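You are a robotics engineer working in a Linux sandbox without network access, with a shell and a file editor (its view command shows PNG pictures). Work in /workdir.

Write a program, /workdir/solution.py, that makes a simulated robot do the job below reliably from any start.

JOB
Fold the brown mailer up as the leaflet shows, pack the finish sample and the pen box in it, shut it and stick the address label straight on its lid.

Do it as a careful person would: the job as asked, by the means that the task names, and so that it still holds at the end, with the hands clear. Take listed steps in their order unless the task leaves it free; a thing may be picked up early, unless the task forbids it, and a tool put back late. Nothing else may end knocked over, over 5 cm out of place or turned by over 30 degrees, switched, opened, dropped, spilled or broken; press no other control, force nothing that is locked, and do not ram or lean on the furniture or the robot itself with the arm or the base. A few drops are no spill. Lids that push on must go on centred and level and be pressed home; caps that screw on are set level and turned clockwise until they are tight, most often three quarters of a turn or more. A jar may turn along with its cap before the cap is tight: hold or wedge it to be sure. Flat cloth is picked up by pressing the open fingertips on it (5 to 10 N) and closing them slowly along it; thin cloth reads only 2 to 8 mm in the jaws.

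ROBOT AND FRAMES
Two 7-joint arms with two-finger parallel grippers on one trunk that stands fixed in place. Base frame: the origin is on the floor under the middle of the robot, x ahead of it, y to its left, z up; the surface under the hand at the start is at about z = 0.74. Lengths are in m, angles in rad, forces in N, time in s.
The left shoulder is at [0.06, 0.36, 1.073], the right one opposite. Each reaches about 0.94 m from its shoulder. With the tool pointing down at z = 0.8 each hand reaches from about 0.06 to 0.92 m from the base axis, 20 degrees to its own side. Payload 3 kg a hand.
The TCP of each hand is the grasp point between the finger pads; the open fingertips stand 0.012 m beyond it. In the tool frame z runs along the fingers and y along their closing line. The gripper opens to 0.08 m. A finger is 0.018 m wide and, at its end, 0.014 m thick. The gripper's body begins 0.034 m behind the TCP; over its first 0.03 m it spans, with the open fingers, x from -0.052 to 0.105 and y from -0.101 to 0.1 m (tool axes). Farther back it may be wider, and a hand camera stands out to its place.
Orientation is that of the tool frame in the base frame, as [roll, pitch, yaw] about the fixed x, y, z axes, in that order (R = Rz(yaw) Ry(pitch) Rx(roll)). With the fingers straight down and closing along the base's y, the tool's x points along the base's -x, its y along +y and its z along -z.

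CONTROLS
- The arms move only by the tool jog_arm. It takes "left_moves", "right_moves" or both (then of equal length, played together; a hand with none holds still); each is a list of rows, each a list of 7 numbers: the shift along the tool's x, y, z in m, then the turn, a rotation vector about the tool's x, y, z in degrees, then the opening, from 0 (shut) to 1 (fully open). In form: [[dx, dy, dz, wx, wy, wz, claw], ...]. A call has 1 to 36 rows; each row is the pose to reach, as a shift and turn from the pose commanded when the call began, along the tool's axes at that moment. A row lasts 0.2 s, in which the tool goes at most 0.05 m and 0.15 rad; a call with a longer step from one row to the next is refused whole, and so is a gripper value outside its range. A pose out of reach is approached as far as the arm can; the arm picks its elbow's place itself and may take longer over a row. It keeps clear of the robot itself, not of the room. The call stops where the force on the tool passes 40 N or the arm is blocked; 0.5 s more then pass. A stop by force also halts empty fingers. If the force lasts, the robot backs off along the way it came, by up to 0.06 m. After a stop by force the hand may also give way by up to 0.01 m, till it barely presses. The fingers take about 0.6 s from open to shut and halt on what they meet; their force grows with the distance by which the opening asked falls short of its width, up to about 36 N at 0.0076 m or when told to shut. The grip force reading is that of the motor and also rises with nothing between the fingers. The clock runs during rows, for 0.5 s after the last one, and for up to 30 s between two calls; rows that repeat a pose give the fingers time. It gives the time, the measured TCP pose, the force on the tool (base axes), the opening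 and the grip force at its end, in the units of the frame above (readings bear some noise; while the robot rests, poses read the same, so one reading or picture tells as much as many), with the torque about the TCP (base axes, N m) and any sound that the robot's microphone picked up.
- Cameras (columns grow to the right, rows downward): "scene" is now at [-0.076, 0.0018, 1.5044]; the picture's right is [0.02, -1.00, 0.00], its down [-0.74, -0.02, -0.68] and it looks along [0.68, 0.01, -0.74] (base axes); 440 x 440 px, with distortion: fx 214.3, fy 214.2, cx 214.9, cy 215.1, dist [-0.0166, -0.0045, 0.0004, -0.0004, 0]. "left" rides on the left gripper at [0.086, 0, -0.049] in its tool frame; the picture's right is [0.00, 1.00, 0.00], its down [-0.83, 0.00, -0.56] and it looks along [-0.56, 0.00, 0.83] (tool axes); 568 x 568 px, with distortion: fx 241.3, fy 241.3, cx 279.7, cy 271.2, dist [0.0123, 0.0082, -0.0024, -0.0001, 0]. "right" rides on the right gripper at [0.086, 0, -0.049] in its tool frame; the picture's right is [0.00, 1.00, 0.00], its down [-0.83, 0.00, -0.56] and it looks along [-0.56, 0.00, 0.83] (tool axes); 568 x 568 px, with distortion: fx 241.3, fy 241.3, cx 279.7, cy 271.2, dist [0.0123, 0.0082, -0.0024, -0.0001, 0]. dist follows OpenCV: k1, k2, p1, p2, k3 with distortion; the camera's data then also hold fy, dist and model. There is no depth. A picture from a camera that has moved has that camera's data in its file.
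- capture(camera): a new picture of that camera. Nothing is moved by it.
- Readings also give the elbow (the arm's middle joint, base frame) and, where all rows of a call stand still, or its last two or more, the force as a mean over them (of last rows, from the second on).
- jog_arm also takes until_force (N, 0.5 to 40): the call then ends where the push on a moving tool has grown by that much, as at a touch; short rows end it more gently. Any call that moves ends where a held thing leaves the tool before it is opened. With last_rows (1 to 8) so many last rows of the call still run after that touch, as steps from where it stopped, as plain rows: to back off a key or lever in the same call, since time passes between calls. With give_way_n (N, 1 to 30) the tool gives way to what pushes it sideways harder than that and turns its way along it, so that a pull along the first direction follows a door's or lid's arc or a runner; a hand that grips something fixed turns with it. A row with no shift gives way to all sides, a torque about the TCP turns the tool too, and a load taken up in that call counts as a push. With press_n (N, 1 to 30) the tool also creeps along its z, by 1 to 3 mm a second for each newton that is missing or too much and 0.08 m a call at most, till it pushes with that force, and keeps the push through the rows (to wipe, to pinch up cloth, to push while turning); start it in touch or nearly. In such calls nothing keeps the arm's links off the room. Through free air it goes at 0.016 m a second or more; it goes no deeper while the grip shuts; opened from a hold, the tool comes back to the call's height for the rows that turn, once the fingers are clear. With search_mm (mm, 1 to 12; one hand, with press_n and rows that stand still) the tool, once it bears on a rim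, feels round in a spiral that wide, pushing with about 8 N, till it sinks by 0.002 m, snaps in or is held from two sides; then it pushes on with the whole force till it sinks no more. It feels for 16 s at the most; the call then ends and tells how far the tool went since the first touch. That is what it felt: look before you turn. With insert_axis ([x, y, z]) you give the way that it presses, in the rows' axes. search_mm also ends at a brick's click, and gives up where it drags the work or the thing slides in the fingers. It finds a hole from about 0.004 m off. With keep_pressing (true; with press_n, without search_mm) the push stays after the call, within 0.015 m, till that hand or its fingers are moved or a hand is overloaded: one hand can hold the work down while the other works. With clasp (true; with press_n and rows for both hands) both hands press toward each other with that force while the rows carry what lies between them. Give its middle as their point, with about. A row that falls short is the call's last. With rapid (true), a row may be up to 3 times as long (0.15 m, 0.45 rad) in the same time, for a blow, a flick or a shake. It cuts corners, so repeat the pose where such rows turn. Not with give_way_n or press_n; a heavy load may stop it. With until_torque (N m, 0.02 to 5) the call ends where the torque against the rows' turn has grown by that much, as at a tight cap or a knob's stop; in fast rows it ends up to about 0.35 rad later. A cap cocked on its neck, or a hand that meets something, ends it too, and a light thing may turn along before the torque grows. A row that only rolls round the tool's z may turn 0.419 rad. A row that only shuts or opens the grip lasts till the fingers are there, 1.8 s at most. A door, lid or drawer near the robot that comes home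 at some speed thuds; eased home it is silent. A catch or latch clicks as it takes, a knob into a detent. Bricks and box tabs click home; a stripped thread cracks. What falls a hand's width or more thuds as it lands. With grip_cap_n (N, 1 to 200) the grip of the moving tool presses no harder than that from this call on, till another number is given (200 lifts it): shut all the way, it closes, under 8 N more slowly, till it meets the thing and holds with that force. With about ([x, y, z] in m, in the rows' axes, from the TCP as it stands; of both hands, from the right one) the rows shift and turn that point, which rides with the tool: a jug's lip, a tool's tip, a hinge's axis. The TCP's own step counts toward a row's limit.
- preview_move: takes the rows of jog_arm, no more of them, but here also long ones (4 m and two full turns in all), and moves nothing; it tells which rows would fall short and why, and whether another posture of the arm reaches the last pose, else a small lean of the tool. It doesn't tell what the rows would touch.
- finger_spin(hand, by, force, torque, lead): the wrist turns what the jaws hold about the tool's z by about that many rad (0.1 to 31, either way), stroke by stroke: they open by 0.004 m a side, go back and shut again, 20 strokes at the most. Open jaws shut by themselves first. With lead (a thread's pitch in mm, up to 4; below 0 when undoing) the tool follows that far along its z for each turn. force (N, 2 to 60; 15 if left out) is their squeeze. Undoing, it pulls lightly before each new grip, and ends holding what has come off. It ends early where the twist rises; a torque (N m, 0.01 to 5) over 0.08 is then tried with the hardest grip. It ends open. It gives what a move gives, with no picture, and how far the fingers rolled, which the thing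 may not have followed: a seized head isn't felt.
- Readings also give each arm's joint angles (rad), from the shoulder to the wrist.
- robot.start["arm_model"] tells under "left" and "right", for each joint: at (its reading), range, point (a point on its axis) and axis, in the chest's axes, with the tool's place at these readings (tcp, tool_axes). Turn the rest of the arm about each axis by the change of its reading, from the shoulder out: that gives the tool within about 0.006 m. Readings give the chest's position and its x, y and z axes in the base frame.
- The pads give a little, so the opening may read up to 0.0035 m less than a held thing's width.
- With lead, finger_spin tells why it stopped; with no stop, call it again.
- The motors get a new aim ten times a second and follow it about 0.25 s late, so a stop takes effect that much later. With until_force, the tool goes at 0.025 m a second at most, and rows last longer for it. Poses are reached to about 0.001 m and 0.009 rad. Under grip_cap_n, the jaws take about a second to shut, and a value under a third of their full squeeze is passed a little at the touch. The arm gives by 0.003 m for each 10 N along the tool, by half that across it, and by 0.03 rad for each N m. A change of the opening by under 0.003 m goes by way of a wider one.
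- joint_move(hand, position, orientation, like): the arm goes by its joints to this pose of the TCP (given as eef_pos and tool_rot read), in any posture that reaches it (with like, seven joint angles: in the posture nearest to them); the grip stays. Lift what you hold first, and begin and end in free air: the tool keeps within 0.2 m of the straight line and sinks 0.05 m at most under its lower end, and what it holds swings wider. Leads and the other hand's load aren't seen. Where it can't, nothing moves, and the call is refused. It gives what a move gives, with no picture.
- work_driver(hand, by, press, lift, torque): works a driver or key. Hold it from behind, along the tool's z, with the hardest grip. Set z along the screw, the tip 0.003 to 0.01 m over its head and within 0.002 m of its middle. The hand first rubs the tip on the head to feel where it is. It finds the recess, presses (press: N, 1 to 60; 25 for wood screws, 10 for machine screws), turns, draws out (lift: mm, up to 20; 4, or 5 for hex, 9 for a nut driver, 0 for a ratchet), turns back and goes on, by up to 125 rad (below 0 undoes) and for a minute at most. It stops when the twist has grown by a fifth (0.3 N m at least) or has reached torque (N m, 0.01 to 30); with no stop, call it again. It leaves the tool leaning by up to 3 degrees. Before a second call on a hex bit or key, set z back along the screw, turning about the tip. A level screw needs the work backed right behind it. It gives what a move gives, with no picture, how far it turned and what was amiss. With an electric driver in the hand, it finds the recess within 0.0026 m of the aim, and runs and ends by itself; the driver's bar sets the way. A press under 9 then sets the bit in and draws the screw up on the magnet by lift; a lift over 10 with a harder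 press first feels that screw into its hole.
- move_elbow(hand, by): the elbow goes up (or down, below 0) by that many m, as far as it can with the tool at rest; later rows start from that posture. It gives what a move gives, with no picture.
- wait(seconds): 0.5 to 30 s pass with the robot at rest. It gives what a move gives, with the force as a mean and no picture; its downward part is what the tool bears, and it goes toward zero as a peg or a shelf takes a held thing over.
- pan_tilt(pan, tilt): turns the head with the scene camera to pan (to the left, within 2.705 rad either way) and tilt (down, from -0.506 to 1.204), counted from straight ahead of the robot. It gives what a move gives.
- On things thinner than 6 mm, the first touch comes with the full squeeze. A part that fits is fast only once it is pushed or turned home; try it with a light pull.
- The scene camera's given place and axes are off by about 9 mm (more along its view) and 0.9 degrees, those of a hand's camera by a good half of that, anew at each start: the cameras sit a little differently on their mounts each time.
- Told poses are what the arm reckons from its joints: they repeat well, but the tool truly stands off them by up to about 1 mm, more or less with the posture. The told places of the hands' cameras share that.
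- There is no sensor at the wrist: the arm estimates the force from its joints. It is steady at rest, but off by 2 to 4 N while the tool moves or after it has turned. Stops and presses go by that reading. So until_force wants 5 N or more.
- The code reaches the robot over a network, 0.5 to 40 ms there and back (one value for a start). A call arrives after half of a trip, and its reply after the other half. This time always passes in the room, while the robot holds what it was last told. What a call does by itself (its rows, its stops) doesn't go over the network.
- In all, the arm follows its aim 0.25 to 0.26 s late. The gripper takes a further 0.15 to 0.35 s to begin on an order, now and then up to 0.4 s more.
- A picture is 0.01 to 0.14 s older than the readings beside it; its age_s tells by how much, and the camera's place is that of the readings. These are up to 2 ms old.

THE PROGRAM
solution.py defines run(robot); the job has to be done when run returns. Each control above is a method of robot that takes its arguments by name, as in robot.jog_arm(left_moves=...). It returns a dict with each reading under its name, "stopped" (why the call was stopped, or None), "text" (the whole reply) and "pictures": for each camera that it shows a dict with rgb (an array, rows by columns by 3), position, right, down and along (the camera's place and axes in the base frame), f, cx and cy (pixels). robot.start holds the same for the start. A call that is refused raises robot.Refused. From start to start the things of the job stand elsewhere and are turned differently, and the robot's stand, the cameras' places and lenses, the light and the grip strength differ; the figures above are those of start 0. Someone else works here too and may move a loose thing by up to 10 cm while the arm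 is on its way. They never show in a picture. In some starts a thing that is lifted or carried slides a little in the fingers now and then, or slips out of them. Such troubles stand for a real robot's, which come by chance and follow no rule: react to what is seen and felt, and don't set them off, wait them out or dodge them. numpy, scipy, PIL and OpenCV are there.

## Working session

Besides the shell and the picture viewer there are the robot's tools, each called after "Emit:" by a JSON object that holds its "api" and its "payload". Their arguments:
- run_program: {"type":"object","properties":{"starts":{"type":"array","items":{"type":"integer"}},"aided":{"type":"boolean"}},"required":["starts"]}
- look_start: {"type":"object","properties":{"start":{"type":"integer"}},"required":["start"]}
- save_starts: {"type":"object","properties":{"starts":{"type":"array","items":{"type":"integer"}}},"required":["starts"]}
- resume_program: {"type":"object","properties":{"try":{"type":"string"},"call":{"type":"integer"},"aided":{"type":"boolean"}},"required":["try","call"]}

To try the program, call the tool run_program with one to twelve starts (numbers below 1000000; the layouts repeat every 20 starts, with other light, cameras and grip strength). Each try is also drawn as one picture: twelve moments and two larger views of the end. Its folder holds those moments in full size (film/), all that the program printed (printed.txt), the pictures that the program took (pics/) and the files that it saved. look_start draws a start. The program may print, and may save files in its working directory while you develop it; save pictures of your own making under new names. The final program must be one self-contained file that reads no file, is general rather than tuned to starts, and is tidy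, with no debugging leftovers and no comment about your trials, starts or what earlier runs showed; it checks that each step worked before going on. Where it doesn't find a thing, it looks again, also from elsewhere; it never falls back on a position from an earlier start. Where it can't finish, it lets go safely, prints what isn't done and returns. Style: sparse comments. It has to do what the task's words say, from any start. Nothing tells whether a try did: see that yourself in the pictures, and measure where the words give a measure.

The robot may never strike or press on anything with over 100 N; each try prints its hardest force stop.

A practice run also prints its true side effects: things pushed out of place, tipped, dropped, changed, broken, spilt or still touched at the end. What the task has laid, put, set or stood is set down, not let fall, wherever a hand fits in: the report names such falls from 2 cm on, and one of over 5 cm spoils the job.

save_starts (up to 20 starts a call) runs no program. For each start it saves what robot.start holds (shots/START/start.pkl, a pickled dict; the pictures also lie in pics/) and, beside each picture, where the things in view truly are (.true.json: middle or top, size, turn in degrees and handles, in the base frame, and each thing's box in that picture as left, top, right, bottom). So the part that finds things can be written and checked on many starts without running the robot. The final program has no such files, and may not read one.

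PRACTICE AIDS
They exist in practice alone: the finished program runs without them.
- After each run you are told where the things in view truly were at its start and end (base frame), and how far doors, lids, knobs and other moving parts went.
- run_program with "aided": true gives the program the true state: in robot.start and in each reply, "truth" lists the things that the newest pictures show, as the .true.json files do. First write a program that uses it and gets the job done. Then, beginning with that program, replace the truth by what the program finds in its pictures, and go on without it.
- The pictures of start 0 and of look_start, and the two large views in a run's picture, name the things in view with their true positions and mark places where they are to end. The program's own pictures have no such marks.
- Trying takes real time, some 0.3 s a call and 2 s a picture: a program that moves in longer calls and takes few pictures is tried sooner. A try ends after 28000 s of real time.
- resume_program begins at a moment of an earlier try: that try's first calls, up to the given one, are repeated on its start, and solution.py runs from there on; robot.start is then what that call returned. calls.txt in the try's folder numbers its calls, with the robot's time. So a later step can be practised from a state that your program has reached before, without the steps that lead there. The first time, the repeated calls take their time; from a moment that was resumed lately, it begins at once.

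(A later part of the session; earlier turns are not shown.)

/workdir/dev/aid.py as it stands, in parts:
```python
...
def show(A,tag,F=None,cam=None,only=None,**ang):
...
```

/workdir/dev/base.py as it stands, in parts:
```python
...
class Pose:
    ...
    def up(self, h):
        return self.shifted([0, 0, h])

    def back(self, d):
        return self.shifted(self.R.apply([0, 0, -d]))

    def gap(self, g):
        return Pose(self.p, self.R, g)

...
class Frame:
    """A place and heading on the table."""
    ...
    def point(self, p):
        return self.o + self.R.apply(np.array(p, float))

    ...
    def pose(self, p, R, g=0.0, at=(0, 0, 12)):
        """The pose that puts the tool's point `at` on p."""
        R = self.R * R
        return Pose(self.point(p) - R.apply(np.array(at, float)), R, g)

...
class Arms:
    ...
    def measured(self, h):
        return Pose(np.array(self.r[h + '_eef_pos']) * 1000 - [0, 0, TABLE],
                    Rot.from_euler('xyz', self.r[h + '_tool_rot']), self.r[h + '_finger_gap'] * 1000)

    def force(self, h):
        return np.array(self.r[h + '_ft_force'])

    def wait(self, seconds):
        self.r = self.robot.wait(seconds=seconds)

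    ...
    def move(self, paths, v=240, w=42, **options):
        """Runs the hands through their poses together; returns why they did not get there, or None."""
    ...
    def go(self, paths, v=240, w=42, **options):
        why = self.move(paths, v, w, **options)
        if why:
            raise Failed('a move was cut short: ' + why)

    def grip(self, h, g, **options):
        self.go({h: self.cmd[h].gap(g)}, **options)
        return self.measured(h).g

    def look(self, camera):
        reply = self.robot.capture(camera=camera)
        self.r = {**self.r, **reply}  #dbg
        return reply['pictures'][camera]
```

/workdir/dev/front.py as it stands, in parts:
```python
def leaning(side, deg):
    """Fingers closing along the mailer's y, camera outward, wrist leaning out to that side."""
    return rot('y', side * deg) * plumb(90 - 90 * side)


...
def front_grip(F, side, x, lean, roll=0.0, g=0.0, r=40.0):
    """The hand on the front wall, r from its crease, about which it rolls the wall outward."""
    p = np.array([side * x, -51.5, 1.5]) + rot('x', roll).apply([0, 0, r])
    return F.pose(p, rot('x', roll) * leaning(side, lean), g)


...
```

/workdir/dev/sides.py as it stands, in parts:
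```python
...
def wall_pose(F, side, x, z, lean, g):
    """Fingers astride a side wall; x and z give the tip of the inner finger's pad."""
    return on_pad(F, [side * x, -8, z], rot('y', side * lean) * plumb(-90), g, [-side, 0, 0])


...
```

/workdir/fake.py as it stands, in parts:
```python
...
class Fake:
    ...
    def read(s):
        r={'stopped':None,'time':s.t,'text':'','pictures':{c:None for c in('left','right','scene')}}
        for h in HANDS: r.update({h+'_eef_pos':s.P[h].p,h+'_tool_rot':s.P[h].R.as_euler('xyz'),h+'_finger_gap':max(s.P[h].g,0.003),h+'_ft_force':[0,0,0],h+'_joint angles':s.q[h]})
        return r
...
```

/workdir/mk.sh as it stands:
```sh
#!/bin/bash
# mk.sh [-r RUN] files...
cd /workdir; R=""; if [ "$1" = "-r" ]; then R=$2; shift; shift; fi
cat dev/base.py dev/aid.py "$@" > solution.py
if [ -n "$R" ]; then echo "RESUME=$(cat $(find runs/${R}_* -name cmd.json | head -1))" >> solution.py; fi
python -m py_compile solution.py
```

View /workdir/pics/a.png

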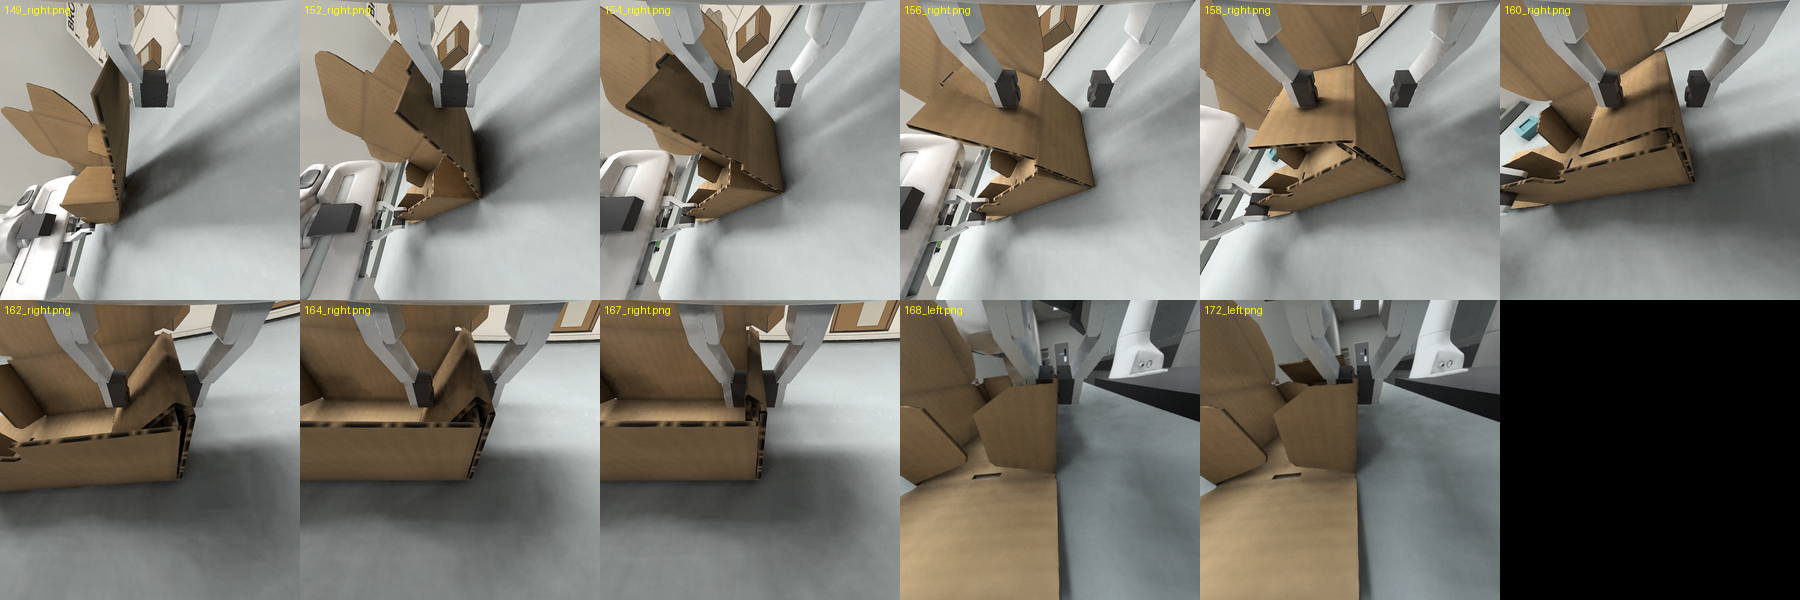

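```bash
cd /workdir; cat > dev/e3.py <<'E'
def trial(robot):
    A=Arms(robot); F=Frame(450,205,-90); h='right'; k=dict(ROW=0,RWT=0,RIW=0,BW=0)
    at=lambda *k: wall_pose(F,1,*k)
    A.go({h:at(66,24,0,21)},v=20); show(A,'low',F,**k)
    A.go({h:at(74,24,0,11.5)},v=10); show(A,'near',F,**k)
    for z in (21,19,17,15,13,11):
        A.move({h:at(74,z,0,11.5)},v=8); show(A,z,F,**k); print('   z %.1f'%(A.measured(h).p[2]-12))
        if A.force(h)[2]>18: break
    A.look(h)
    A.grip(h,0); show(A,'pinch',F,**k)
    A.grip(h,30); show(A,'open',F,**k)
    A.go({h:A.cmd[h].up(50)}); show(A,'off',F,h,**k)
E
./mk.sh -r 037 dev/front.py dev/sides.py dev/e3.py
```

```text
(no output)
```

Emit:
{"api": "resume_program", "payload": {"try": "037_start16", "call": 132, "aided": true}}

```text
start 16: the program ran to its end; ended at 232 s after 13 calls; force stops 0; side effects: parcel front is still touched; parcel right roll is still touched; parcel right inner is still touched; picture: runs/038_start16/film.png
truly, at the start (base frame, m): brown mailer middle [0.455, 0.114, 0.741], turned -66.0 degrees; finish sample middle [0.369, 0.372, 0.748], turned 56.0 degrees; brown mailer inside top [0.458, 0.116, 0.743], turned -66.0 degrees; pen box middle [0.522, 0.359, 0.748], turned -124.0 degrees; address label middle [0.426, -0.245, 0.815], turned -100.0 degrees; leaflet middle [0.815, 0.008, 0.873], turned -94.0 degrees; brown mailer left lid wing middle [0.563, 0.265, 0.741], turned to 0.0 degrees (shut 90.0, open 0.0); brown mailer left back ear middle [0.485, 0.24, 0.741], turned to 0.0 degrees (shut 90.0, open 0.0); brown mailer right inner wall middle [0.528, -0.048, 0.741], turned to -0.0 degrees (shut 90.0, open 0.0); brown mailer left inner wall middle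 [0.382, 0.276, 0.741], turned to -0.0 degrees (shut 90.0, open 0.0); brown mailer right back ear middle [0.569, 0.053, 0.741], turned to 0.0 degrees (shut 90.0, open 0.0); brown mailer right wall top middle [0.514, -0.019, 0.741], turned to -0.0 degrees (shut 90.0, open 0.0); brown mailer right lid wing middle [0.64, 0.094, 0.741], turned to 0.0 degrees (shut 90.0, open 0.0); brown mailer left wall top middle [0.395, 0.247, 0.741], turned to -0.0 degrees (shut 90.0, open 0.0); brown mailer right outer wall middle [0.501, 0.011, 0.741], turned to -0.0 degrees (shut 90.0, open 0.0); brown mailer left outer wall middle [0.408, 0.217, 0.741], turned to -0.0 degrees (shut 90.0, open 0.0)
truly, at the end (base frame, m): brown mailer middle [0.451, 0.205, 0.742], turned -90.0 degrees; brown mailer inside top [0.455, 0.205, 0.743], turned -90.0 degrees; brown mailer right wall top middle [0.45, 0.111, 0.803], turned to 38.4 degrees (shut 90.0, open 0.0); brown mailer right inner wall middle [0.45, 0.14, 0.799], turned to 77.1 degrees (shut 90.0, open 0.0); brown mailer left front ear middle [0.418, 0.282, 0.772], turned to 98.0 degrees (shut 90.0, open 0.0); brown mailer right outer wall middle [0.45, 0.115, 0.771], turned to 77.9 degrees (shut 90.0, open 0.0); brown mailer right front ear middle [0.418, 0.125, 0.772], turned to 90.1 degrees (shut 90.0, open 0.0); brown mailer right back ear middle [0.486, 0.124, 0.774], turned to 86.6 degrees (shut 90.0, open 0.0); brown mailer front wall middle [0.396, 0.205, 0.771], turned to 83.5 degrees (shut 90.0, open 0.0); brown mailer right lid wing middle [0.519, 0.112, 0.85], turned to 1.0 degrees (shut 90.0, open 0.0); brown mailer left outer wall middle [0.451, 0.318, 0.745], turned to 6.8 degrees (shut 90.0, open 0.0); brown mailer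 left back ear middle [0.486, 0.282, 0.774], turned to 96.1 degrees (shut 90.0, open 0.0); brown mailer back wall middle [0.508, 0.205, 0.771], turned to 77.5 degrees (shut 90.0, open 0.0); brown mailer left wall top middle [0.451, 0.35, 0.749], turned to 0.7 degrees (shut 90.0, open 0.0); brown mailer lid middle [0.52, 0.205, 0.849], turned to 6.7 degrees (shut 90.0, open 0.0); brown mailer left inner wall middle [0.451, 0.382, 0.753], turned to 0.5 degrees (shut 90.0, open 0.0)
truly, parts that move: brown mailer left lid wing turns from 90 (shut) to 0 (open) degrees: 0 at the start, 0 to 0.8 on the way, 0.7 at the end; brown mailer left back ear turns from 90 (shut) to 0 (open) degrees: 0 at the start, -1.4 to 172 on the way, 96.1 at the end; brown mailer right inner wall turns from 90 (shut) to 0 (open) degrees: -0 at the start, -0 to 116.3 on the way, 77.1 at the end; brown mailer left inner wall turns from 90 (shut) to 0 (open) degrees: -0 at the start, -0 to 0.5 on the way, 0.5 at the end; brown mailer right back ear turns from 90 (shut) to 0 (open) degrees: 0 at the start, -0.9 to 172 on the way, 86.6 at the end; brown mailer right wall top turns from 90 (shut) to 0 (open) degrees: -0 at the start, -0.5 to 73.5 on the way, 38.4 at the end; brown mailer right lid wing turns from 90 (shut) to 0 (open) degrees: 0 at the start, 0 to 1.1 on the way, 1 at the end; brown mailer left wall top turns from 90 (shut) to 0 (open) degrees: -0 at the start, -0 to 0.7 on the way, 0.7 at the end
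low t=221 M(0 1 1) 0/0 BW=74 FW=84 LBE=96 LFE=98 LOW=7 RBE=89 RFE=90 RIW=106 ROW=89 RWT=54 l(-2 -3 1|2.6) r(-2 0 4|21.8)
near t=222 M(1 1 1) 0/0 BW=75 RIW=116 ROW=90 RWT=54 l(2 -3 1|2.6) r(-2 0 0|14.5)
21 t=223 M(1 1 1) 0/0 BW=75 RIW=116 ROW=90 RWT=54 l(1 -2 0|2.6) r(2 -2 7|14.5)
   z 26.1
19 t=224 M(1 1 1) 0/0 BW=75 RIW=116 ROW=90 RWT=55 l(1 -2 0|2.6) r(3 -3 12|14.2)
   z 26.0
17 t=225 M(1 1 1) 0/0 BW=76 RIW=116 ROW=90 RWT=55 l(1 -2 0|2.6) r(4 -4 14|13.9)
   z 25.8
15 t=226 M(1 1 1) 0/0 BW=76 RIW=116 ROW=90 RWT=57 l(0 -2 -1|2.6) r(2 -1 11|13.9)
   z 21.7
13 t=227 M(1 1 1) 0/0 BW=76 RIW=116 ROW=90 RWT=54 l(0 -1 -1|2.6) r(-2 -3 11|16.2)
   z 19.7
11 t=228 M(1 1 1) 0/0 BW=77 RIW=115 ROW=90 RWT=54 l(0 -2 -1|2.6) r(-2 -2 13|16.5)
   z 19.7
pinch t=229 M(1 1 1) 0/0 BW=77 RIW=116 ROW=90 RWT=55 l(0 -2 1|2.6) r(1 -2 14|14.9)
open t=232 M(1 1 2) 0/0 BW=78 RIW=113 ROW=90 RWT=48 l(1 -3 1|2.6) r(-1 -3 -2|30.4)
off t=232 M(0 1 2) 0/0 BW=78 RBE=87 RIW=77 ROW=78 RWT=38 l(0 -4 1|2.6) r(2 0 -4|30.4)
```

```bash
cd /workdir; python - <<'E'
from PIL import Image
import glob
f=sorted(glob.glob('runs/038*/pics/*right.png'))[-2]; g='runs/037_start16/pics/167_right.png'
W=Image.new('RGB',(1200,900))
for i,x in enumerate((f,g)): W.paste(Image.open(x).rotate(180).crop((170,0,410,360)).resize((600,900),Image.LANCZOS).point(lambda v:min(255,int(255*(v/255)**0.6))),(600*i,0))
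W.save('pics/a.png')
E
```

```text
(no output)
```

View /workdir/pics/a.png

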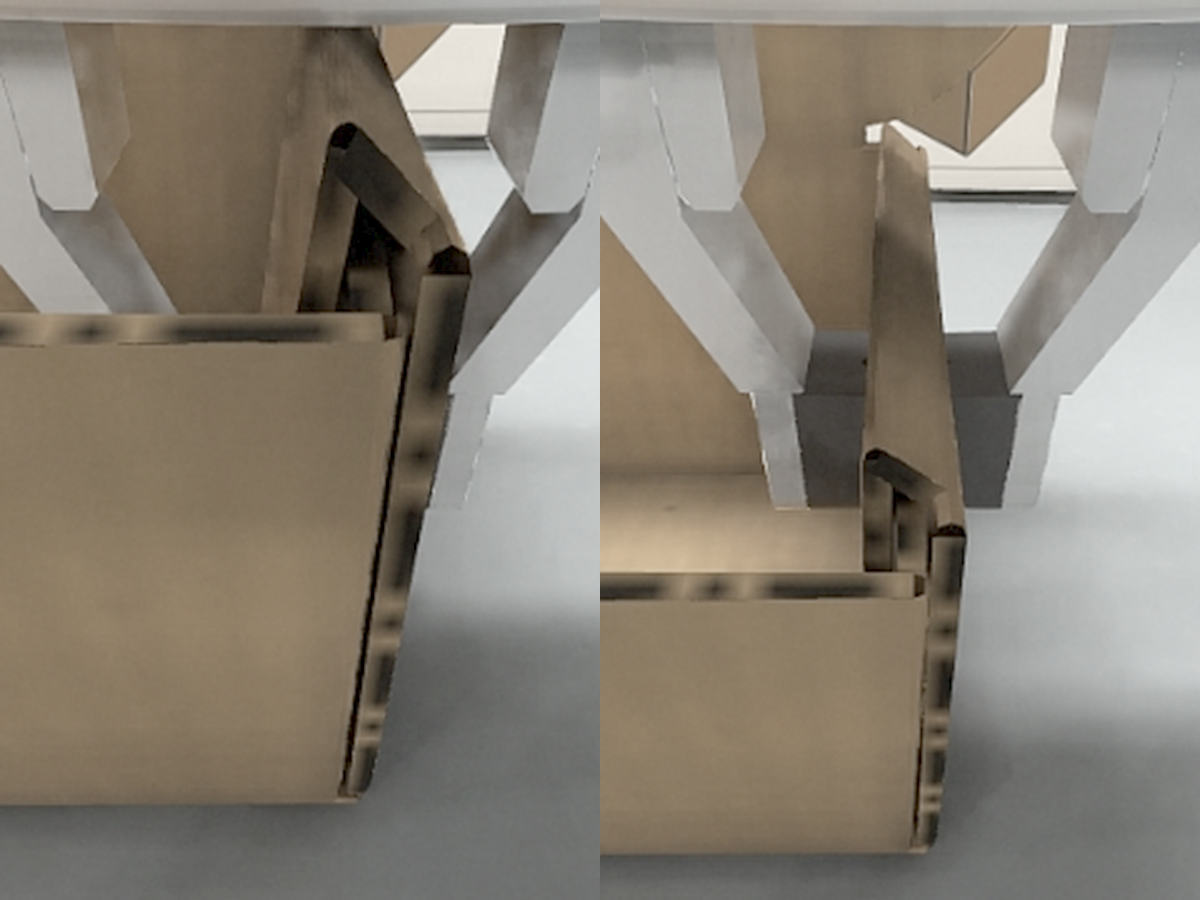

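```bash
cd /workdir; cat > dev/e3.py <<'E'
def trial(robot):
    A=Arms(robot); F=Frame(450,204.5,-90); h='right'; k=dict(ROW=0,RWT=0,RIW=0,BW=0)
    at=lambda *k: wall_pose(F,1,*k)
    def sh(t): show(A,t,F,**k); print('   z %.1f f %.0f'%(A.measured(h).p[2]-12,A.r['right_finger_force']))
    A.go({h:at(63,30,0,26),'left':front_grip(F,-1,52,22,0,r=45)},v=20); sh('low')
    A.go({h:at(79.8,30,0,0)}); A.wait(1); sh('pinch')
    for z in (27,24,21):
        A.move({h:at(79.8,z,0,0)},v=8); sh(z)
    A.go({h:A.measured(h).gap(0)}); A.grip(h,14); A.go({h:at(72.8,30,0,14)}); sh('loose')
    A.grip('left',30); A.go({'left':A.cmd['left'].back(60)})
    P=lambda y,z:F.pose([-50,y,z],leaning(-1,30),0)
    A.go({'left':[P(-40,230),P(120,230),P(120,190),P(70,190),P(40,190)]},v=100); sh('pushed')
    A.grip(h,24); A.grip(h,0); sh('pinch')
    for z in (27,24,21):
        A.move({h:at(79.8,z,0,0)},v=8); sh(z)
    A.look(h)
    A.go({h:A.measured(h).gap(0)}); A.grip(h,13); sh('loose')
    for z in (21,17,14,11):
        A.move({h:at(73.3,z,0,13)},v=8); sh(z)
    A.grip(h,30); show(A,'open',F,**k)
    A.go({h:A.cmd[h].up(50)}); show(A,'off',F,h,**k)
E
./mk.sh -r 037 dev/front.py dev/sides.py dev/e3.py
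```

```text
(no output)
```

Emit:
{"api": "resume_program", "payload": {"try": "037_start16", "call": 132, "aided": true}}

```text
start 16: the program ran to its end; ended at 251 s after 27 calls; force stops 0; side effects: parcel right dust is still touched; parcel right side is still touched; parcel right inner is still touched; parcel flap is still touched; picture: runs/039_start16/film.png
truly, at the start (base frame, m): brown mailer middle [0.455, 0.114, 0.741], turned -66.0 degrees; finish sample middle [0.369, 0.372, 0.748], turned 56.0 degrees; brown mailer inside top [0.458, 0.116, 0.743], turned -66.0 degrees; pen box middle [0.522, 0.359, 0.748], turned -124.0 degrees; address label middle [0.426, -0.245, 0.815], turned -100.0 degrees; leaflet middle [0.815, 0.008, 0.873], turned -94.0 degrees; brown mailer left lid wing middle [0.563, 0.265, 0.741], turned to 0.0 degrees (shut 90.0, open 0.0); brown mailer left back ear middle [0.485, 0.24, 0.741], turned to 0.0 degrees (shut 90.0, open 0.0); brown mailer right inner wall middle [0.528, -0.048, 0.741], turned to -0.0 degrees (shut 90.0, open 0.0); brown mailer left inner wall middle [0.382, 0.276, 0.741], turned to -0.0 degrees (shut 90.0, open 0.0); brown mailer right back ear middle [0.569, 0.053, 0.741], turned to 0.0 degrees (shut 90.0, open 0.0); brown mailer right wall top middle [0.514, -0.019, 0.741], turned to -0.0 degrees (shut 90.0, open 0.0); brown mailer right lid wing middle [0.64, 0.094, 0.741], turned to 0.0 degrees (shut 90.0, open 0.0); brown mailer left wall top middle [0.395, 0.247, 0.741], turned to -0.0 degrees (shut 90.0, open 0.0); brown mailer right outer wall middle [0.501, 0.011, 0.741], turned to -0.0 degrees (shut 90.0, open 0.0); brown mailer left outer wall middle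 [0.408, 0.217, 0.741], turned to -0.0 degrees (shut 90.0, open 0.0)
truly, at the end (base frame, m): brown mailer middle [0.442, 0.19, 0.764], turned -84.0 degrees; finish sample middle [0.6, 0.48, 0.748], turned 56.0 degrees; brown mailer right inner wall middle [0.448, 0.133, 0.814], turned to 103.5 degrees (shut 90.0, open 0.0); brown mailer right outer wall middle [0.45, 0.114, 0.809], turned to 88.7 degrees (shut 90.0, open 0.0); brown mailer right wall top middle [0.45, 0.122, 0.84], turned to 49.6 degrees (shut 90.0, open 0.0); brown mailer right front ear middle [0.415, 0.114, 0.81], turned to 89.1 degrees (shut 90.0, open 0.0); brown mailer tuck flap middle [0.475, 0.229, 0.943], turned to 8.8 degrees (shut 90.0, open 0.0); brown mailer right back ear middle [0.48, 0.121, 0.808], turned to 90.0 degrees (shut 90.0, open 0.0); brown mailer lid middle [0.489, 0.216, 0.87], turned to 9.1 degrees (shut 90.0, open 0.0); brown mailer front wall middle [0.385, 0.19, 0.792], turned to 78.4 degrees (shut 90.0, open 0.0); brown mailer right lid wing middle [0.499, 0.125, 0.888], turned to 0.1 degrees (shut 90.0, open 0.0); brown mailer back wall middle [0.494, 0.201, 0.793], turned to 87.1 degrees (shut 90.0, open 0.0); brown mailer left lid wing middle [0.479, 0.307, 0.852], turned to 0.7 degrees (shut 90.0, open 0.0); brown mailer left front ear middle [0.399, 0.268, 0.78], turned to 97.8 degrees (shut 90.0, open 0.0); brown mailer left back ear middle [0.464, 0.275, 0.777], turned to 95.9 degrees (shut 90.0, open 0.0); brown mailer left outer wall middle [0.431, 0.301, 0.746], turned to 7.7 degrees (shut 90.0, open 0.0)
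truly, parts that move: brown mailer left lid wing turns from 90 (shut) to 0 (open) degrees: 0 at the start, 0 to 0.7 on the way, 0.7 at the end; brown mailer left back ear turns from 90 (shut) to 0 (open) degrees: 0 at the start, 0 to 96.1 on the way, 95.9 at the end; brown mailer right inner wall turns from 90 (shut) to 0 (open) degrees: -0 at the start, -0 to 122.5 on the way, 103.5 at the end; brown mailer left inner wall turns from 90 (shut) to 0 (open) degrees: -0 at the start, -0 to -0 on the way, -0 at the end; brown mailer right back ear turns from 90 (shut) to 0 (open) degrees: 0 at the start, 0 to 90 on the way, 90 at the end; brown mailer right wall top turns from 90 (shut) to 0 (open) degrees: -0 at the start, -0 to 61.3 on the way, 49.6 at the end; brown mailer right lid wing turns from 90 (shut) to 0 (open) degrees: 0 at the start, 0 to 1 on the way, 0.1 at the end; brown mailer left wall top turns from 90 (shut) to 0 (open) degrees: -0 at the start, -0 to 0.7 on the way, 0.7 at the end
low t=220 M(2 0 2) 0/0 BW=74 FW=89 LBE=96 LFE=98 LOW=7 L=7 RBE=89 RFE=92 RIW=99 ROW=89 RWT=56 l(2 -2 2|2.6) r(-2 -1 -1|27.1)
   z 30.1 f 2
pinch t=222 M(0 0 2) 0/0 BW=75 RFE=90 RIW=122 ROW=90 RWT=57 l(-1 -3 2|2.6) r(2 0 -3|8.6)
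   z 30.2 f 35
27 t=223 M(0 0 1) 0/0 BW=75 RIW=122 ROW=90 RWT=57 l(-2 -2 0|2.6) r(4 -2 4|8.9)
   z 30.1 f 35
24 t=224 M(0 0 1) 0/0 BW=75 RIW=122 ROW=90 RWT=56 l(-3 -2 1|2.6) r(6 -4 10|8.9)
   z 30.1 f 35
21 t=225 M(0 0 1) 0/0 BW=76 RIW=122 ROW=90 RWT=56 l(-3 -2 1|2.6) r(8 -3 16|8.9)
   z 30.1 f 35
loose t=228 M(2 0 2) 0/0 BW=76 RIW=122 ROW=90 RWT=45 l(3 -1 0|2.6) r(-4 -1 -3|15.8)
   z 30.8 f 7
pushed t=235 M(1 -9 3) 6/1 BW=78 FW=80 L=20 RIW=122 ROW=90 RWT=49 TF=10 l(-2 -1 2|0.0) r(2 -2 -3|15.5)
   z 30.6 f 6
pinch t=239 M(-1 -7 2) 3/0 BW=87 FW=78 L=9 RIW=122 ROW=90 RWT=56 TF=5 l(-1 -1 3|0.0) r(2 -3 -3|8.9)
   z 30.3 f 35
27 t=240 M(-2 -7 2) 3/0 BW=87 RIW=122 ROW=90 RWT=57 l(-3 -1 1|0.0) r(4 -5 4|8.9)
   z 30.1 f 35
24 t=241 M(-2 -7 2) 3/0 BW=87 RIW=122 ROW=90 RWT=58 l(-4 0 1|0.0) r(6 -5 10|8.9)
   z 30.0 f 35
21 t=242 M(-2 -7 2) 3/0 BW=87 RIW=122 ROW=90 RWT=58 l(-4 0 1|0.0) r(8 -7 16|8.9)
   z 29.9 f 35
loose t=244 M(0 -7 2) 5/0 BW=88 RIW=119 ROW=90 RWT=53 l(-3 -4 2|0.0) r(1 -1 -4|13.5)
   z 30.1 f 3
21 t=245 M(1 -7 2) 5/0 BW=88 RIW=121 ROW=90 RWT=54 l(-3 -3 3|0.0) r(2 -1 -1|13.5)
   z 21.9 f 3
17 t=246 M(1 -7 1) 5/0 BW=88 RIW=121 ROW=90 RWT=54 l(-3 -3 2|0.0) r(3 -2 1|13.9)
   z 19.5 f 3
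14 t=247 M(1 -7 1) 5/0 BW=88 RIW=121 ROW=90 RWT=54 l(-3 -3 2|0.0) r(5 -4 8|13.9)
   z 19.4 f 3
11 t=248 M(0 -7 1) 5/0 BW=88 RIW=120 ROW=90 RWT=55 l(-3 -2 2|0.0) r(7 -4 14|13.9)
   z 19.2 f 4
open t=250 M(5 -7 1) 6/0 BW=88 RIW=108 ROW=89 RWT=52 l(-3 -2 1|0.0) r(0 0 -3|29.7)
off t=251 M(14 -8 24) 6/11 BW=87 RIW=104 ROW=89 RWT=50 TF=9 l(-3 -2 2|0.0) r(0 -1 -5|30.0)
```

```bash
cd /workdir; cat > dev/e3.py <<'E'
def trial(robot):
    A=Arms(robot); F=Frame(450,204.5,-90); h='right'; k=dict(ROW=0,RWT=0,RIW=0,BW=0)
    at=lambda *k: wall_pose(F,1,*k)
    def sh(t): show(A,t,F,**k); print('   z %.1f f %.0f'%(A.measured(h).p[2]-12,A.r['right_finger_force']),[(k,v) for k,v in A.r.items() if not k.startswith(('left','right','chest','head','text','truth','pict','time','stopped'))])
    A.go({h:at(63,28,0,26),'left':front_grip(F,-1,52,22,0,r=45)},v=20); sh('low')
    A.go({h:at(79.8,28,0,0)},grip_cap_n=6); A.wait(1); sh('pinch')
    for z in (22,18,15,12,9):
        A.move({h:at(79.8,z,0,0)},v=8); sh(z)
    A.look(h)
    A.go({h:A.measured(h).gap(0)}); sh('eased')
    A.grip(h,30); show(A,'open',F,**k)
    A.go({h:A.cmd[h].up(50)}); show(A,'off',F,h,**k)
E
./mk.sh -r 037 dev/front.py dev/sides.py dev/e3.py
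```

```text
(no output)
```

Emit:
{"api": "resume_program", "payload": {"try": "037_start16", "call": 132, "aided": true}}

```text
start 16: the program ran to its end; ended at 233 s after 13 calls; force stops 0; side effects: parcel front is still touched; parcel right inner is still touched; picture: runs/040_start16/film.png
truly, at the start (base frame, m): brown mailer middle [0.455, 0.114, 0.741], turned -66.0 degrees; finish sample middle [0.369, 0.372, 0.748], turned 56.0 degrees; brown mailer inside top [0.458, 0.116, 0.743], turned -66.0 degrees; pen box middle [0.522, 0.359, 0.748], turned -124.0 degrees; address label middle [0.426, -0.245, 0.815], turned -100.0 degrees; leaflet middle [0.815, 0.008, 0.873], turned -94.0 degrees; brown mailer left lid wing middle [0.563, 0.265, 0.741], turned to 0.0 degrees (shut 90.0, open 0.0); brown mailer left back ear middle [0.485, 0.24, 0.741], turned to 0.0 degrees (shut 90.0, open 0.0); brown mailer right inner wall middle [0.528, -0.048, 0.741], turned to -0.0 degrees (shut 90.0, open 0.0); brown mailer left inner wall middle [0.382, 0.276, 0.741], turned to -0.0 degrees (shut 90.0, open 0.0); brown mailer right back ear middle [0.569, 0.053, 0.741], turned to 0.0 degrees (shut 90.0, open 0.0); brown mailer right wall top middle [0.514, -0.019, 0.741], turned to -0.0 degrees (shut 90.0, open 0.0); brown mailer right lid wing middle [0.64, 0.094, 0.741], turned to 0.0 degrees (shut 90.0, open 0.0); brown mailer left wall top middle [0.395, 0.247, 0.741], turned to -0.0 degrees (shut 90.0, open 0.0); brown mailer right outer wall middle [0.501, 0.011, 0.741], turned to -0.0 degrees (shut 90.0, open 0.0); brown mailer left outer wall middle [0.408, 0.217, 0.741], turned to -0.0 degrees (shut 90.0, open 0.0)
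truly, at the end (base frame, m): brown mailer middle [0.451, 0.204, 0.742], turned -90.0 degrees; brown mailer inside top [0.455, 0.204, 0.743], turned -90.0 degrees; brown mailer right inner wall middle [0.451, 0.126, 0.805], turned to 70.6 degrees (shut 90.0, open 0.0); brown mailer right wall top middle [0.451, 0.097, 0.799], turned to 38.7 degrees (shut 90.0, open 0.0); brown mailer left front ear middle [0.421, 0.281, 0.77], turned to 98.0 degrees (shut 90.0, open 0.0); brown mailer right front ear middle [0.421, 0.125, 0.77], turned to 91.1 degrees (shut 90.0, open 0.0); brown mailer right outer wall middle [0.451, 0.108, 0.769], turned to 64.7 degrees (shut 90.0, open 0.0); brown mailer front wall middle [0.399, 0.204, 0.771], turned to 89.4 degrees (shut 90.0, open 0.0); brown mailer right back ear middle [0.487, 0.123, 0.775], turned to 87.3 degrees (shut 90.0, open 0.0); brown mailer right lid wing middle [0.523, 0.111, 0.849], turned to 1.0 degrees (shut 90.0, open 0.0); brown mailer left outer wall middle [0.45, 0.317, 0.745], turned to 6.9 degrees (shut 90.0, open 0.0); brown mailer left back ear middle [0.487, 0.282, 0.774], turned to 96.1 degrees (shut 90.0, open 0.0); brown mailer back wall middle [0.509, 0.204, 0.77], turned to 76.0 degrees (shut 90.0, open 0.0); brown mailer left wall top middle [0.45, 0.35, 0.749], turned to 0.7 degrees (shut 90.0, open 0.0); brown mailer lid middle [0.523, 0.205, 0.848], turned to 6.6 degrees (shut 90.0, open 0.0); brown mailer left lid wing middle [0.523, 0.298, 0.848], turned to 0.7 degrees (shut 90.0, open 0.0)
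truly, parts that move: brown mailer left lid wing turns from 90 (shut) to 0 (open) degrees: 0 at the start, 0 to 0.7 on the way, 0.7 at the end; brown mailer left back ear turns from 90 (shut) to 0 (open) degrees: 0 at the start, 0 to 96.1 on the way, 96.1 at the end; brown mailer right inner wall turns from 90 (shut) to 0 (open) degrees: -0 at the start, -0 to 112.6 on the way, 70.6 at the end; brown mailer left inner wall turns from 90 (shut) to 0 (open) degrees: -0 at the start, -0 to -0 on the way, -0 at the end; brown mailer right back ear turns from 90 (shut) to 0 (open) degrees: 0 at the start, 0 to 89.3 on the way, 87.3 at the end; brown mailer right wall top turns from 90 (shut) to 0 (open) degrees: -0 at the start, -0 to 61.3 on the way, 38.7 at the end; brown mailer right lid wing turns from 90 (shut) to 0 (open) degrees: 0 at the start, 0 to 1 on the way, 1 at the end; brown mailer left wall top turns from 90 (shut) to 0 (open) degrees: -0 at the start, -0 to 0.7 on the way, 0.7 at the end
low t=220 M(0 0 1) 0/0 BW=74 FW=89 LBE=96 LFE=98 LOW=7 L=7 RBE=89 RFE=92 RIW=99 ROW=89 RWT=56 l(1 -5 0|2.6) r(-2 0 0|26.7)
   z 29.9 f 1 []
pinch t=223 M(2 0 2) -1/0 BW=75 RIW=110 ROW=89 RWT=52 l(5 -3 0|2.6) r(-4 -1 -3|20.5)
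   z 29.2 f 5 []
22 t=225 M(2 0 1) -1/0 BW=75 RIW=111 ROW=89 RWT=52 l(3 -2 0|2.6) r(-5 0 5|20.1)
   z 26.8 f 4 []
18 t=226 M(2 0 1) -1/0 BW=75 RIW=112 ROW=89 RWT=52 l(4 -3 -1|2.6) r(-4 -1 5|20.5)
   z 22.8 f 5 []
15 t=227 M(2 0 1) -1/0 BW=75 RIW=113 ROW=90 RWT=52 l(4 -2 -1|2.6) r(-6 0 4|20.8)
   z 19.9 f 7 []
12 t=228 M(2 0 1) -1/0 BW=76 RIW=113 ROW=89 RWT=51 l(3 -2 -1|2.6) r(-2 -4 13|21.5)
   z 19.9 f 9 []
9 t=228 M(2 0 1) -1/0 BW=76 RIW=112 ROW=89 RWT=52 l(4 -2 -1|2.6) r(0 -5 18|21.5)
   z 19.8 f 8 []
eased t=230 M(2 0 2) -1/0 BW=76 RIW=112 ROW=89 RWT=52 l(3 -3 1|2.6) r(-2 -1 -2|21.5)
   z 19.7 f 7 []
open t=232 M(0 0 2) 0/0 BW=76 RIW=109 ROW=89 RWT=50 l(2 -3 1|2.6) r(0 -1 -3|31.4)
off t=233 M(1 1 2) 0/0 BW=76 RBE=87 RIW=71 ROW=65 RWT=39 l(0 -4 1|2.6) r(1 0 -5|32.3)
```

```bash
cd /workdir; cat > dev/e3.py <<'E'
def trial(robot):
    A=Arms(robot); F=Frame(450,204.5,-90); h='right'; k=dict(ROW=0,RWT=0,RIW=0,BW=0)
    at=lambda *k: wall_pose(F,1,*k)
    def sh(t): show(A,t,F,**k); print('   z %.1f f %.0f'%(A.measured(h).p[2]-12,A.r['right_finger_force']),*[(k,v) for k,v in A.r.items() if not k.startswith(('left','right','chest','head','text','truth','pict','time','stopped'))])
    A.go({h:at(79.8,28,0,0)},grip_cap_n=8); A.wait(1); sh('pinch')
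    for z in (22,18,15,12,9):
        A.move({h:at(79.8,z,0,0)},v=8); sh(z)
    A.look(h)
    A.go({h:A.measured(h).gap(0)}); sh('eased')
    A.grip(h,30); show(A,'open',F,**k)
    A.go({h:A.cmd[h].up(50)}); show(A,'off',F,h,**k)
E
./mk.sh -r 039 dev/front.py dev/sides.py dev/e3.py; grep -E " 2(3[4-9]|40)\." runs/039*/calls.txt
```

```text
144 234.6 s jog_arm
145 236.6 s jog_arm
146 238.8 s jog_arm
147 239.8 s jog_arm
148 240.7 s jog_arm
```

Emit:
{"api": "resume_program", "payload": {"try": "039_start16", "call": 145, "aided": true}}

```text
start 16: the program ran to its end; ended at 247 s after 12 calls; force stops 0; side effects: parcel flap is still touched; parcel right dust is still touched; parcel right side is still touched; parcel right inner is still touched; picture: runs/041_start16/film.png
truly, at the start (base frame, m): brown mailer middle [0.455, 0.114, 0.741], turned -66.0 degrees; finish sample middle [0.369, 0.372, 0.748], turned 56.0 degrees; brown mailer inside top [0.458, 0.116, 0.743], turned -66.0 degrees; pen box middle [0.522, 0.359, 0.748], turned -124.0 degrees; address label middle [0.426, -0.245, 0.815], turned -100.0 degrees; leaflet middle [0.815, 0.008, 0.873], turned -94.0 degrees; brown mailer left lid wing middle [0.563, 0.265, 0.741], turned to 0.0 degrees (shut 90.0, open 0.0); brown mailer left back ear middle [0.485, 0.24, 0.741], turned to 0.0 degrees (shut 90.0, open 0.0); brown mailer right inner wall middle [0.528, -0.048, 0.741], turned to -0.0 degrees (shut 90.0, open 0.0); brown mailer left inner wall middle [0.382, 0.276, 0.741], turned to -0.0 degrees (shut 90.0, open 0.0); brown mailer right back ear middle [0.569, 0.053, 0.741], turned to 0.0 degrees (shut 90.0, open 0.0); brown mailer right wall top middle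 [0.514, -0.019, 0.741], turned to -0.0 degrees (shut 90.0, open 0.0); brown mailer right lid wing middle [0.64, 0.094, 0.741], turned to 0.0 degrees (shut 90.0, open 0.0); brown mailer left wall top middle [0.395, 0.247, 0.741], turned to -0.0 degrees (shut 90.0, open 0.0); brown mailer right outer wall middle [0.501, 0.011, 0.741], turned to -0.0 degrees (shut 90.0, open 0.0); brown mailer left outer wall middle [0.408, 0.217, 0.741], turned to -0.0 degrees (shut 90.0, open 0.0)
truly, at the end (base frame, m): brown mailer middle [0.441, 0.19, 0.769], turned -83.0 degrees; finish sample middle [0.6, 0.48, 0.748], turned 56.0 degrees; brown mailer right inner wall middle [0.448, 0.134, 0.821], turned to 102.7 degrees (shut 90.0, open 0.0); brown mailer right outer wall middle [0.45, 0.115, 0.816], turned to 88.6 degrees (shut 90.0, open 0.0); brown mailer right wall top middle [0.45, 0.123, 0.847], turned to 48.9 degrees (shut 90.0, open 0.0); brown mailer right front ear middle [0.415, 0.115, 0.818], turned to 89.1 degrees (shut 90.0, open 0.0); brown mailer tuck flap middle [0.474, 0.233, 0.947], turned to 8.7 degrees (shut 90.0, open 0.0); brown mailer right back ear middle [0.48, 0.122, 0.814], turned to 90.0 degrees (shut 90.0, open 0.0); brown mailer lid middle [0.488, 0.218, 0.874], turned to 9.6 degrees (shut 90.0, open 0.0); brown mailer front wall middle [0.384, 0.189, 0.798], turned to 78.0 degrees (shut 90.0, open 0.0); brown mailer right lid wing middle [0.499, 0.128, 0.895], turned to -1.1 degrees (shut 90.0, open 0.0); brown mailer back wall middle [0.493, 0.202, 0.797], turned to 87.5 degrees (shut 90.0, open 0.0); brown mailer left lid wing middle [0.477, 0.309, 0.855], turned to 0.7 degrees (shut 90.0, open 0.0); brown mailer left front ear middle [0.397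, 0.267, 0.785], turned to 97.9 degrees (shut 90.0, open 0.0); brown mailer left back ear middle [0.462, 0.275, 0.781], turned to 96.0 degrees (shut 90.0, open 0.0); brown mailer left outer wall middle [0.428, 0.3, 0.749], turned to 7.4 degrees (shut 90.0, open 0.0)
truly, parts that move: brown mailer left lid wing turns from 90 (shut) to 0 (open) degrees: 0 at the start, 0 to 0.7 on the way, 0.7 at the end; brown mailer left back ear turns from 90 (shut) to 0 (open) degrees: 0 at the start, 0 to 96.1 on the way, 96 at the end; brown mailer right inner wall turns from 90 (shut) to 0 (open) degrees: -0 at the start, -0 to 122.3 on the way, 102.7 at the end; brown mailer left inner wall turns from 90 (shut) to 0 (open) degrees: -0 at the start, -0 to -0 on the way, -0 at the end; brown mailer right back ear turns from 90 (shut) to 0 (open) degrees: 0 at the start, 0 to 90 on the way, 90 at the end; brown mailer right wall top turns from 90 (shut) to 0 (open) degrees: -0 at the start, -0 to 61.3 on the way, 48.9 at the end; brown mailer right lid wing turns from 90 (shut) to 0 (open) degrees: 0 at the start, -1.1 to 1 on the way, -1.1 at the end; brown mailer left wall top turns from 90 (shut) to 0 (open) degrees: -0 at the start, -0 to 0.7 on the way, 0.7 at the end
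pinch t=239 M(0 -8 2) 4/0 BW=87 FW=78 LBE=96 LFE=98 LOW=6 L=9 RBE=90 RFE=90 RIW=122 ROW=90 RWT=53 TF=7 l(-1 -3 2|0.0) r(1 -1 -3|12.5)
   z 28.4 f 7
22 t=241 M(0 -7 2) 4/0 BW=87 RIW=121 ROW=90 RWT=54 l(-3 -2 1|0.0) r(5 -2 4|12.2)
   z 26.4 f 7
18 t=242 M(0 -7 1) 4/0 BW=87 RIW=121 ROW=90 RWT=56 l(-1 -2 2|0.0) r(2 -1 4|11.9)
   z 21.1 f 6
15 t=243 M(0 -7 1) 4/0 BW=87 RIW=122 ROW=90 RWT=55 l(-1 -2 2|0.0) r(1 -1 5|12.2)
   z 19.6 f 6
12 t=244 M(0 -7 1) 4/0 BW=87 RIW=121 ROW=90 RWT=55 l(-2 -2 2|0.0) r(3 -3 11|12.2)
   z 19.5 f 6
9 t=244 M(-1 -7 1) 4/0 BW=87 RIW=121 ROW=90 RWT=56 l(-3 -2 2|0.0) r(5 -5 18|12.2)
   z 19.4 f 5
eased t=245 M(0 -7 2) 4/0 BW=87 RIW=120 ROW=90 RWT=56 l(-3 -2 3|0.0) r(1 -2 -2|11.9)
   z 19.5 f 5
open t=246 M(4 -8 1) 5/0 BW=87 RIW=108 ROW=89 RWT=52 l(-2 -2 2|0.0) r(1 -1 -2|30.0)
off t=247 M(14 -9 29) 7/12 BW=88 RIW=103 ROW=89 RWT=49 TF=9 l(-3 -3 2|0.0) r(1 -1 -4|30.4)
```

```bash
cd /workdir; python - <<'E'
s=open('dev/e3.py').read()
a=s.index("    A.go({h:at(79.8,28"); b=s.index("    A.look(h)")
s=s[:a]+'''    A.go({h:at(79.8,23,0,0)},grip_cap_n=22); A.wait(1); sh('pinch')
    for z in (17,13,10):
        A.move({h:at(79.8,z,0,0)},v=8); sh(z)
    for n in (17,13,9):
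        A.move({h:at(79.8,9+n/20,0,0)},v=8,grip_cap_n=n); A.wait(0.5); sh('cap%d'%n)
'''+s[b:]
open('dev/e3.py','w').write(s)
E
./mk.sh -r 039 dev/front.py dev/sides.py dev/e3.py
```

```text
(no output)
```

Emit:
{"api": "resume_program", "payload": {"try": "039_start16", "call": 145, "aided": true}}

```text
start 16: the program ran to its end; ended at 251 s after 16 calls; force stops 0; side effects: parcel flap is still touched; parcel right dust is still touched; parcel right side is still touched; parcel right inner is still touched; picture: runs/042_start16/film.png
truly, at the start (base frame, m): brown mailer middle [0.455, 0.114, 0.741], turned -66.0 degrees; finish sample middle [0.369, 0.372, 0.748], turned 56.0 degrees; brown mailer inside top [0.458, 0.116, 0.743], turned -66.0 degrees; pen box middle [0.522, 0.359, 0.748], turned -124.0 degrees; address label middle [0.426, -0.245, 0.815], turned -100.0 degrees; leaflet middle [0.815, 0.008, 0.873], turned -94.0 degrees; brown mailer left lid wing middle [0.563, 0.265, 0.741], turned to 0.0 degrees (shut 90.0, open 0.0); brown mailer left back ear middle [0.485, 0.24, 0.741], turned to 0.0 degrees (shut 90.0, open 0.0); brown mailer right inner wall middle [0.528, -0.048, 0.741], turned to -0.0 degrees (shut 90.0, open 0.0); brown mailer left inner wall middle [0.382, 0.276, 0.741], turned to -0.0 degrees (shut 90.0, open 0.0); brown mailer right back ear middle [0.569, 0.053, 0.741], turned to 0.0 degrees (shut 90.0, open 0.0); brown mailer right wall top middle [0.514, -0.019, 0.741], turned to -0.0 degrees (shut 90.0, open 0.0); brown mailer right lid wing middle [0.64, 0.094, 0.741], turned to 0.0 degrees (shut 90.0, open 0.0); brown mailer left wall top middle [0.395, 0.247, 0.741], turned to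 -0.0 degrees (shut 90.0, open 0.0); brown mailer right outer wall middle [0.501, 0.011, 0.741], turned to -0.0 degrees (shut 90.0, open 0.0); brown mailer left outer wall middle [0.408, 0.217, 0.741], turned to -0.0 degrees (shut 90.0, open 0.0)
truly, at the end (base frame, m): brown mailer middle [0.442, 0.191, 0.77], turned -83.0 degrees; finish sample middle [0.6, 0.48, 0.748], turned 56.0 degrees; brown mailer inside top [0.446, 0.192, 0.771], turned -83.0 degrees; brown mailer right inner wall middle [0.449, 0.136, 0.822], turned to 102.6 degrees (shut 90.0, open 0.0); brown mailer right outer wall middle [0.451, 0.116, 0.817], turned to 88.5 degrees (shut 90.0, open 0.0); brown mailer right wall top middle [0.45, 0.124, 0.847], turned to 48.9 degrees (shut 90.0, open 0.0); brown mailer right front ear middle [0.416, 0.116, 0.818], turned to 89.1 degrees (shut 90.0, open 0.0); brown mailer tuck flap middle [0.474, 0.235, 0.948], turned to 8.5 degrees (shut 90.0, open 0.0); brown mailer right back ear middle [0.481, 0.123, 0.815], turned to 89.9 degrees (shut 90.0, open 0.0); brown mailer lid middle [0.488, 0.22, 0.875], turned to 9.3 degrees (shut 90.0, open 0.0); brown mailer front wall middle [0.384, 0.19, 0.798], turned to 78.7 degrees (shut 90.0, open 0.0); brown mailer right lid wing middle [0.499, 0.13, 0.896], turned to -1.0 degrees (shut 90.0, open 0.0); brown mailer back wall middle [0.494, 0.203, 0.798], turned to 87.1 degrees (shut 90.0, open 0.0); brown mailer left lid wing middle [0.477, 0.311, 0.855], turned to 0.7 degrees (shut 90.0, open 0.0); brown mailer left front ear middle [0.397, 0.268, 0.784], turned to 97.8 degrees (shut 90.0, open 0.0); brown mailer left back ear middle [0.463, 0.276, 0.781], turned to 95.9 degrees (shut 90.0, open 0.0)
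truly, parts that move: brown mailer left lid wing turns from 90 (shut) to 0 (open) degrees: 0 at the start, 0 to 0.7 on the way, 0.7 at the end; brown mailer left back ear turns from 90 (shut) to 0 (open) degrees: 0 at the start, 0 to 96 on the way, 95.9 at the end; brown mailer right inner wall turns from 90 (shut) to 0 (open) degrees: -0 at the start, -0 to 122.7 on the way, 102.6 at the end; brown mailer left inner wall turns from 90 (shut) to 0 (open) degrees: -0 at the start, -0 to -0 on the way, -0 at the end; brown mailer right back ear turns from 90 (shut) to 0 (open) degrees: 0 at the start, 0 to 89.9 on the way, 89.9 at the end; brown mailer right wall top turns from 90 (shut) to 0 (open) degrees: -0 at the start, -0 to 60.7 on the way, 48.9 at the end; brown mailer right lid wing turns from 90 (shut) to 0 (open) degrees: 0 at the start, -1 to 1 on the way, -1 at the end; brown mailer left wall top turns from 90 (shut) to 0 (open) degrees: -0 at the start, -0 to -0 on the way, -0 at the end
pinch t=239 M(-1 -8 2) 4/0 BW=86 FW=78 LBE=96 LFE=98 L=11 RFE=90 RIW=122 ROW=90 RWT=58 TF=4 l(-2 -2 4|0.0) r(2 0 -3|9.6)
   z 23.5 f 22
17 t=241 M(-1 -8 2) 4/0 BW=86 RIW=121 ROW=90 RWT=58 l(-4 -1 2|0.0) r(4 -5 10|9.6)
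   z 23.2 f 21
13 t=242 M(-1 -8 2) 4/0 BW=86 RIW=121 ROW=90 RWT=59 l(-3 0 2|0.0) r(8 -5 18|9.6)
   z 23.1 f 21
10 t=243 M(-2 -7 2) 4/0 BW=86 RIW=120 ROW=90 RWT=59 l(-3 -1 1|0.0) r(8 -7 21|9.6)
   z 21.3 f 21
cap17 t=244 M(-2 -7 2) 4/0 BW=86 RIW=120 ROW=90 RWT=60 l(-4 -1 2|0.0) r(7 -6 20|9.6)
   z 21.1 f 21
cap13 t=246 M(-2 -7 2) 4/0 BW=86 RIW=119 ROW=90 RWT=60 l(-4 0 1|0.0) r(6 -6 20|9.6)
   z 21.0 f 22
cap9 t=248 M(-2 -7 2) 4/0 BW=86 RIW=119 ROW=90 RWT=61 l(-4 0 1|0.0) r(6 -6 20|9.6)
   z 21.0 f 21
eased t=248 M(-2 -7 2) 4/0 BW=86 RIW=119 ROW=90 RWT=61 l(-4 -1 3|0.0) r(2 -1 -3|9.2)
   z 21.0 f 20
open t=250 M(7 -9 1) 7/0 BW=87 L=8 RIW=106 ROW=89 RWT=51 l(-3 -3 1|0.0) r(1 -1 -4|29.7)
off t=251 M(13 -8 30) 7/13 BW=87 RBE=90 RIW=103 ROW=88 RWT=49 TF=8 l(-3 -2 1|0.0) r(1 -1 -5|30.0)
```

```bash
cd /workdir; python - <<'E'
s=open('dev/e3.py').read()
a=s.index("    A.go({h:at(79.8,23"); b=s.index("    A.look(h)")
s=s[:a]+'''    A.go({h:at(79.8,21,0,0)},grip_cap_n=15); A.wait(1); sh('pinch')
    for z in (13,9,6,4):
        A.move({h:at(79.8,z,0,0)},v=8); sh(z)
    A.wait(1); sh('w')
    for g in (7,10.5,14):
        A.move({h:at(79.8-g/2,4,0,g)},v=8); sh('g%d'%g)
'''+s[b:]
open('dev/e3.py','w').write(s)
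E
./mk.sh -r 039 dev/front.py dev/sides.py dev/e3.py
```

```text
(no output)
```

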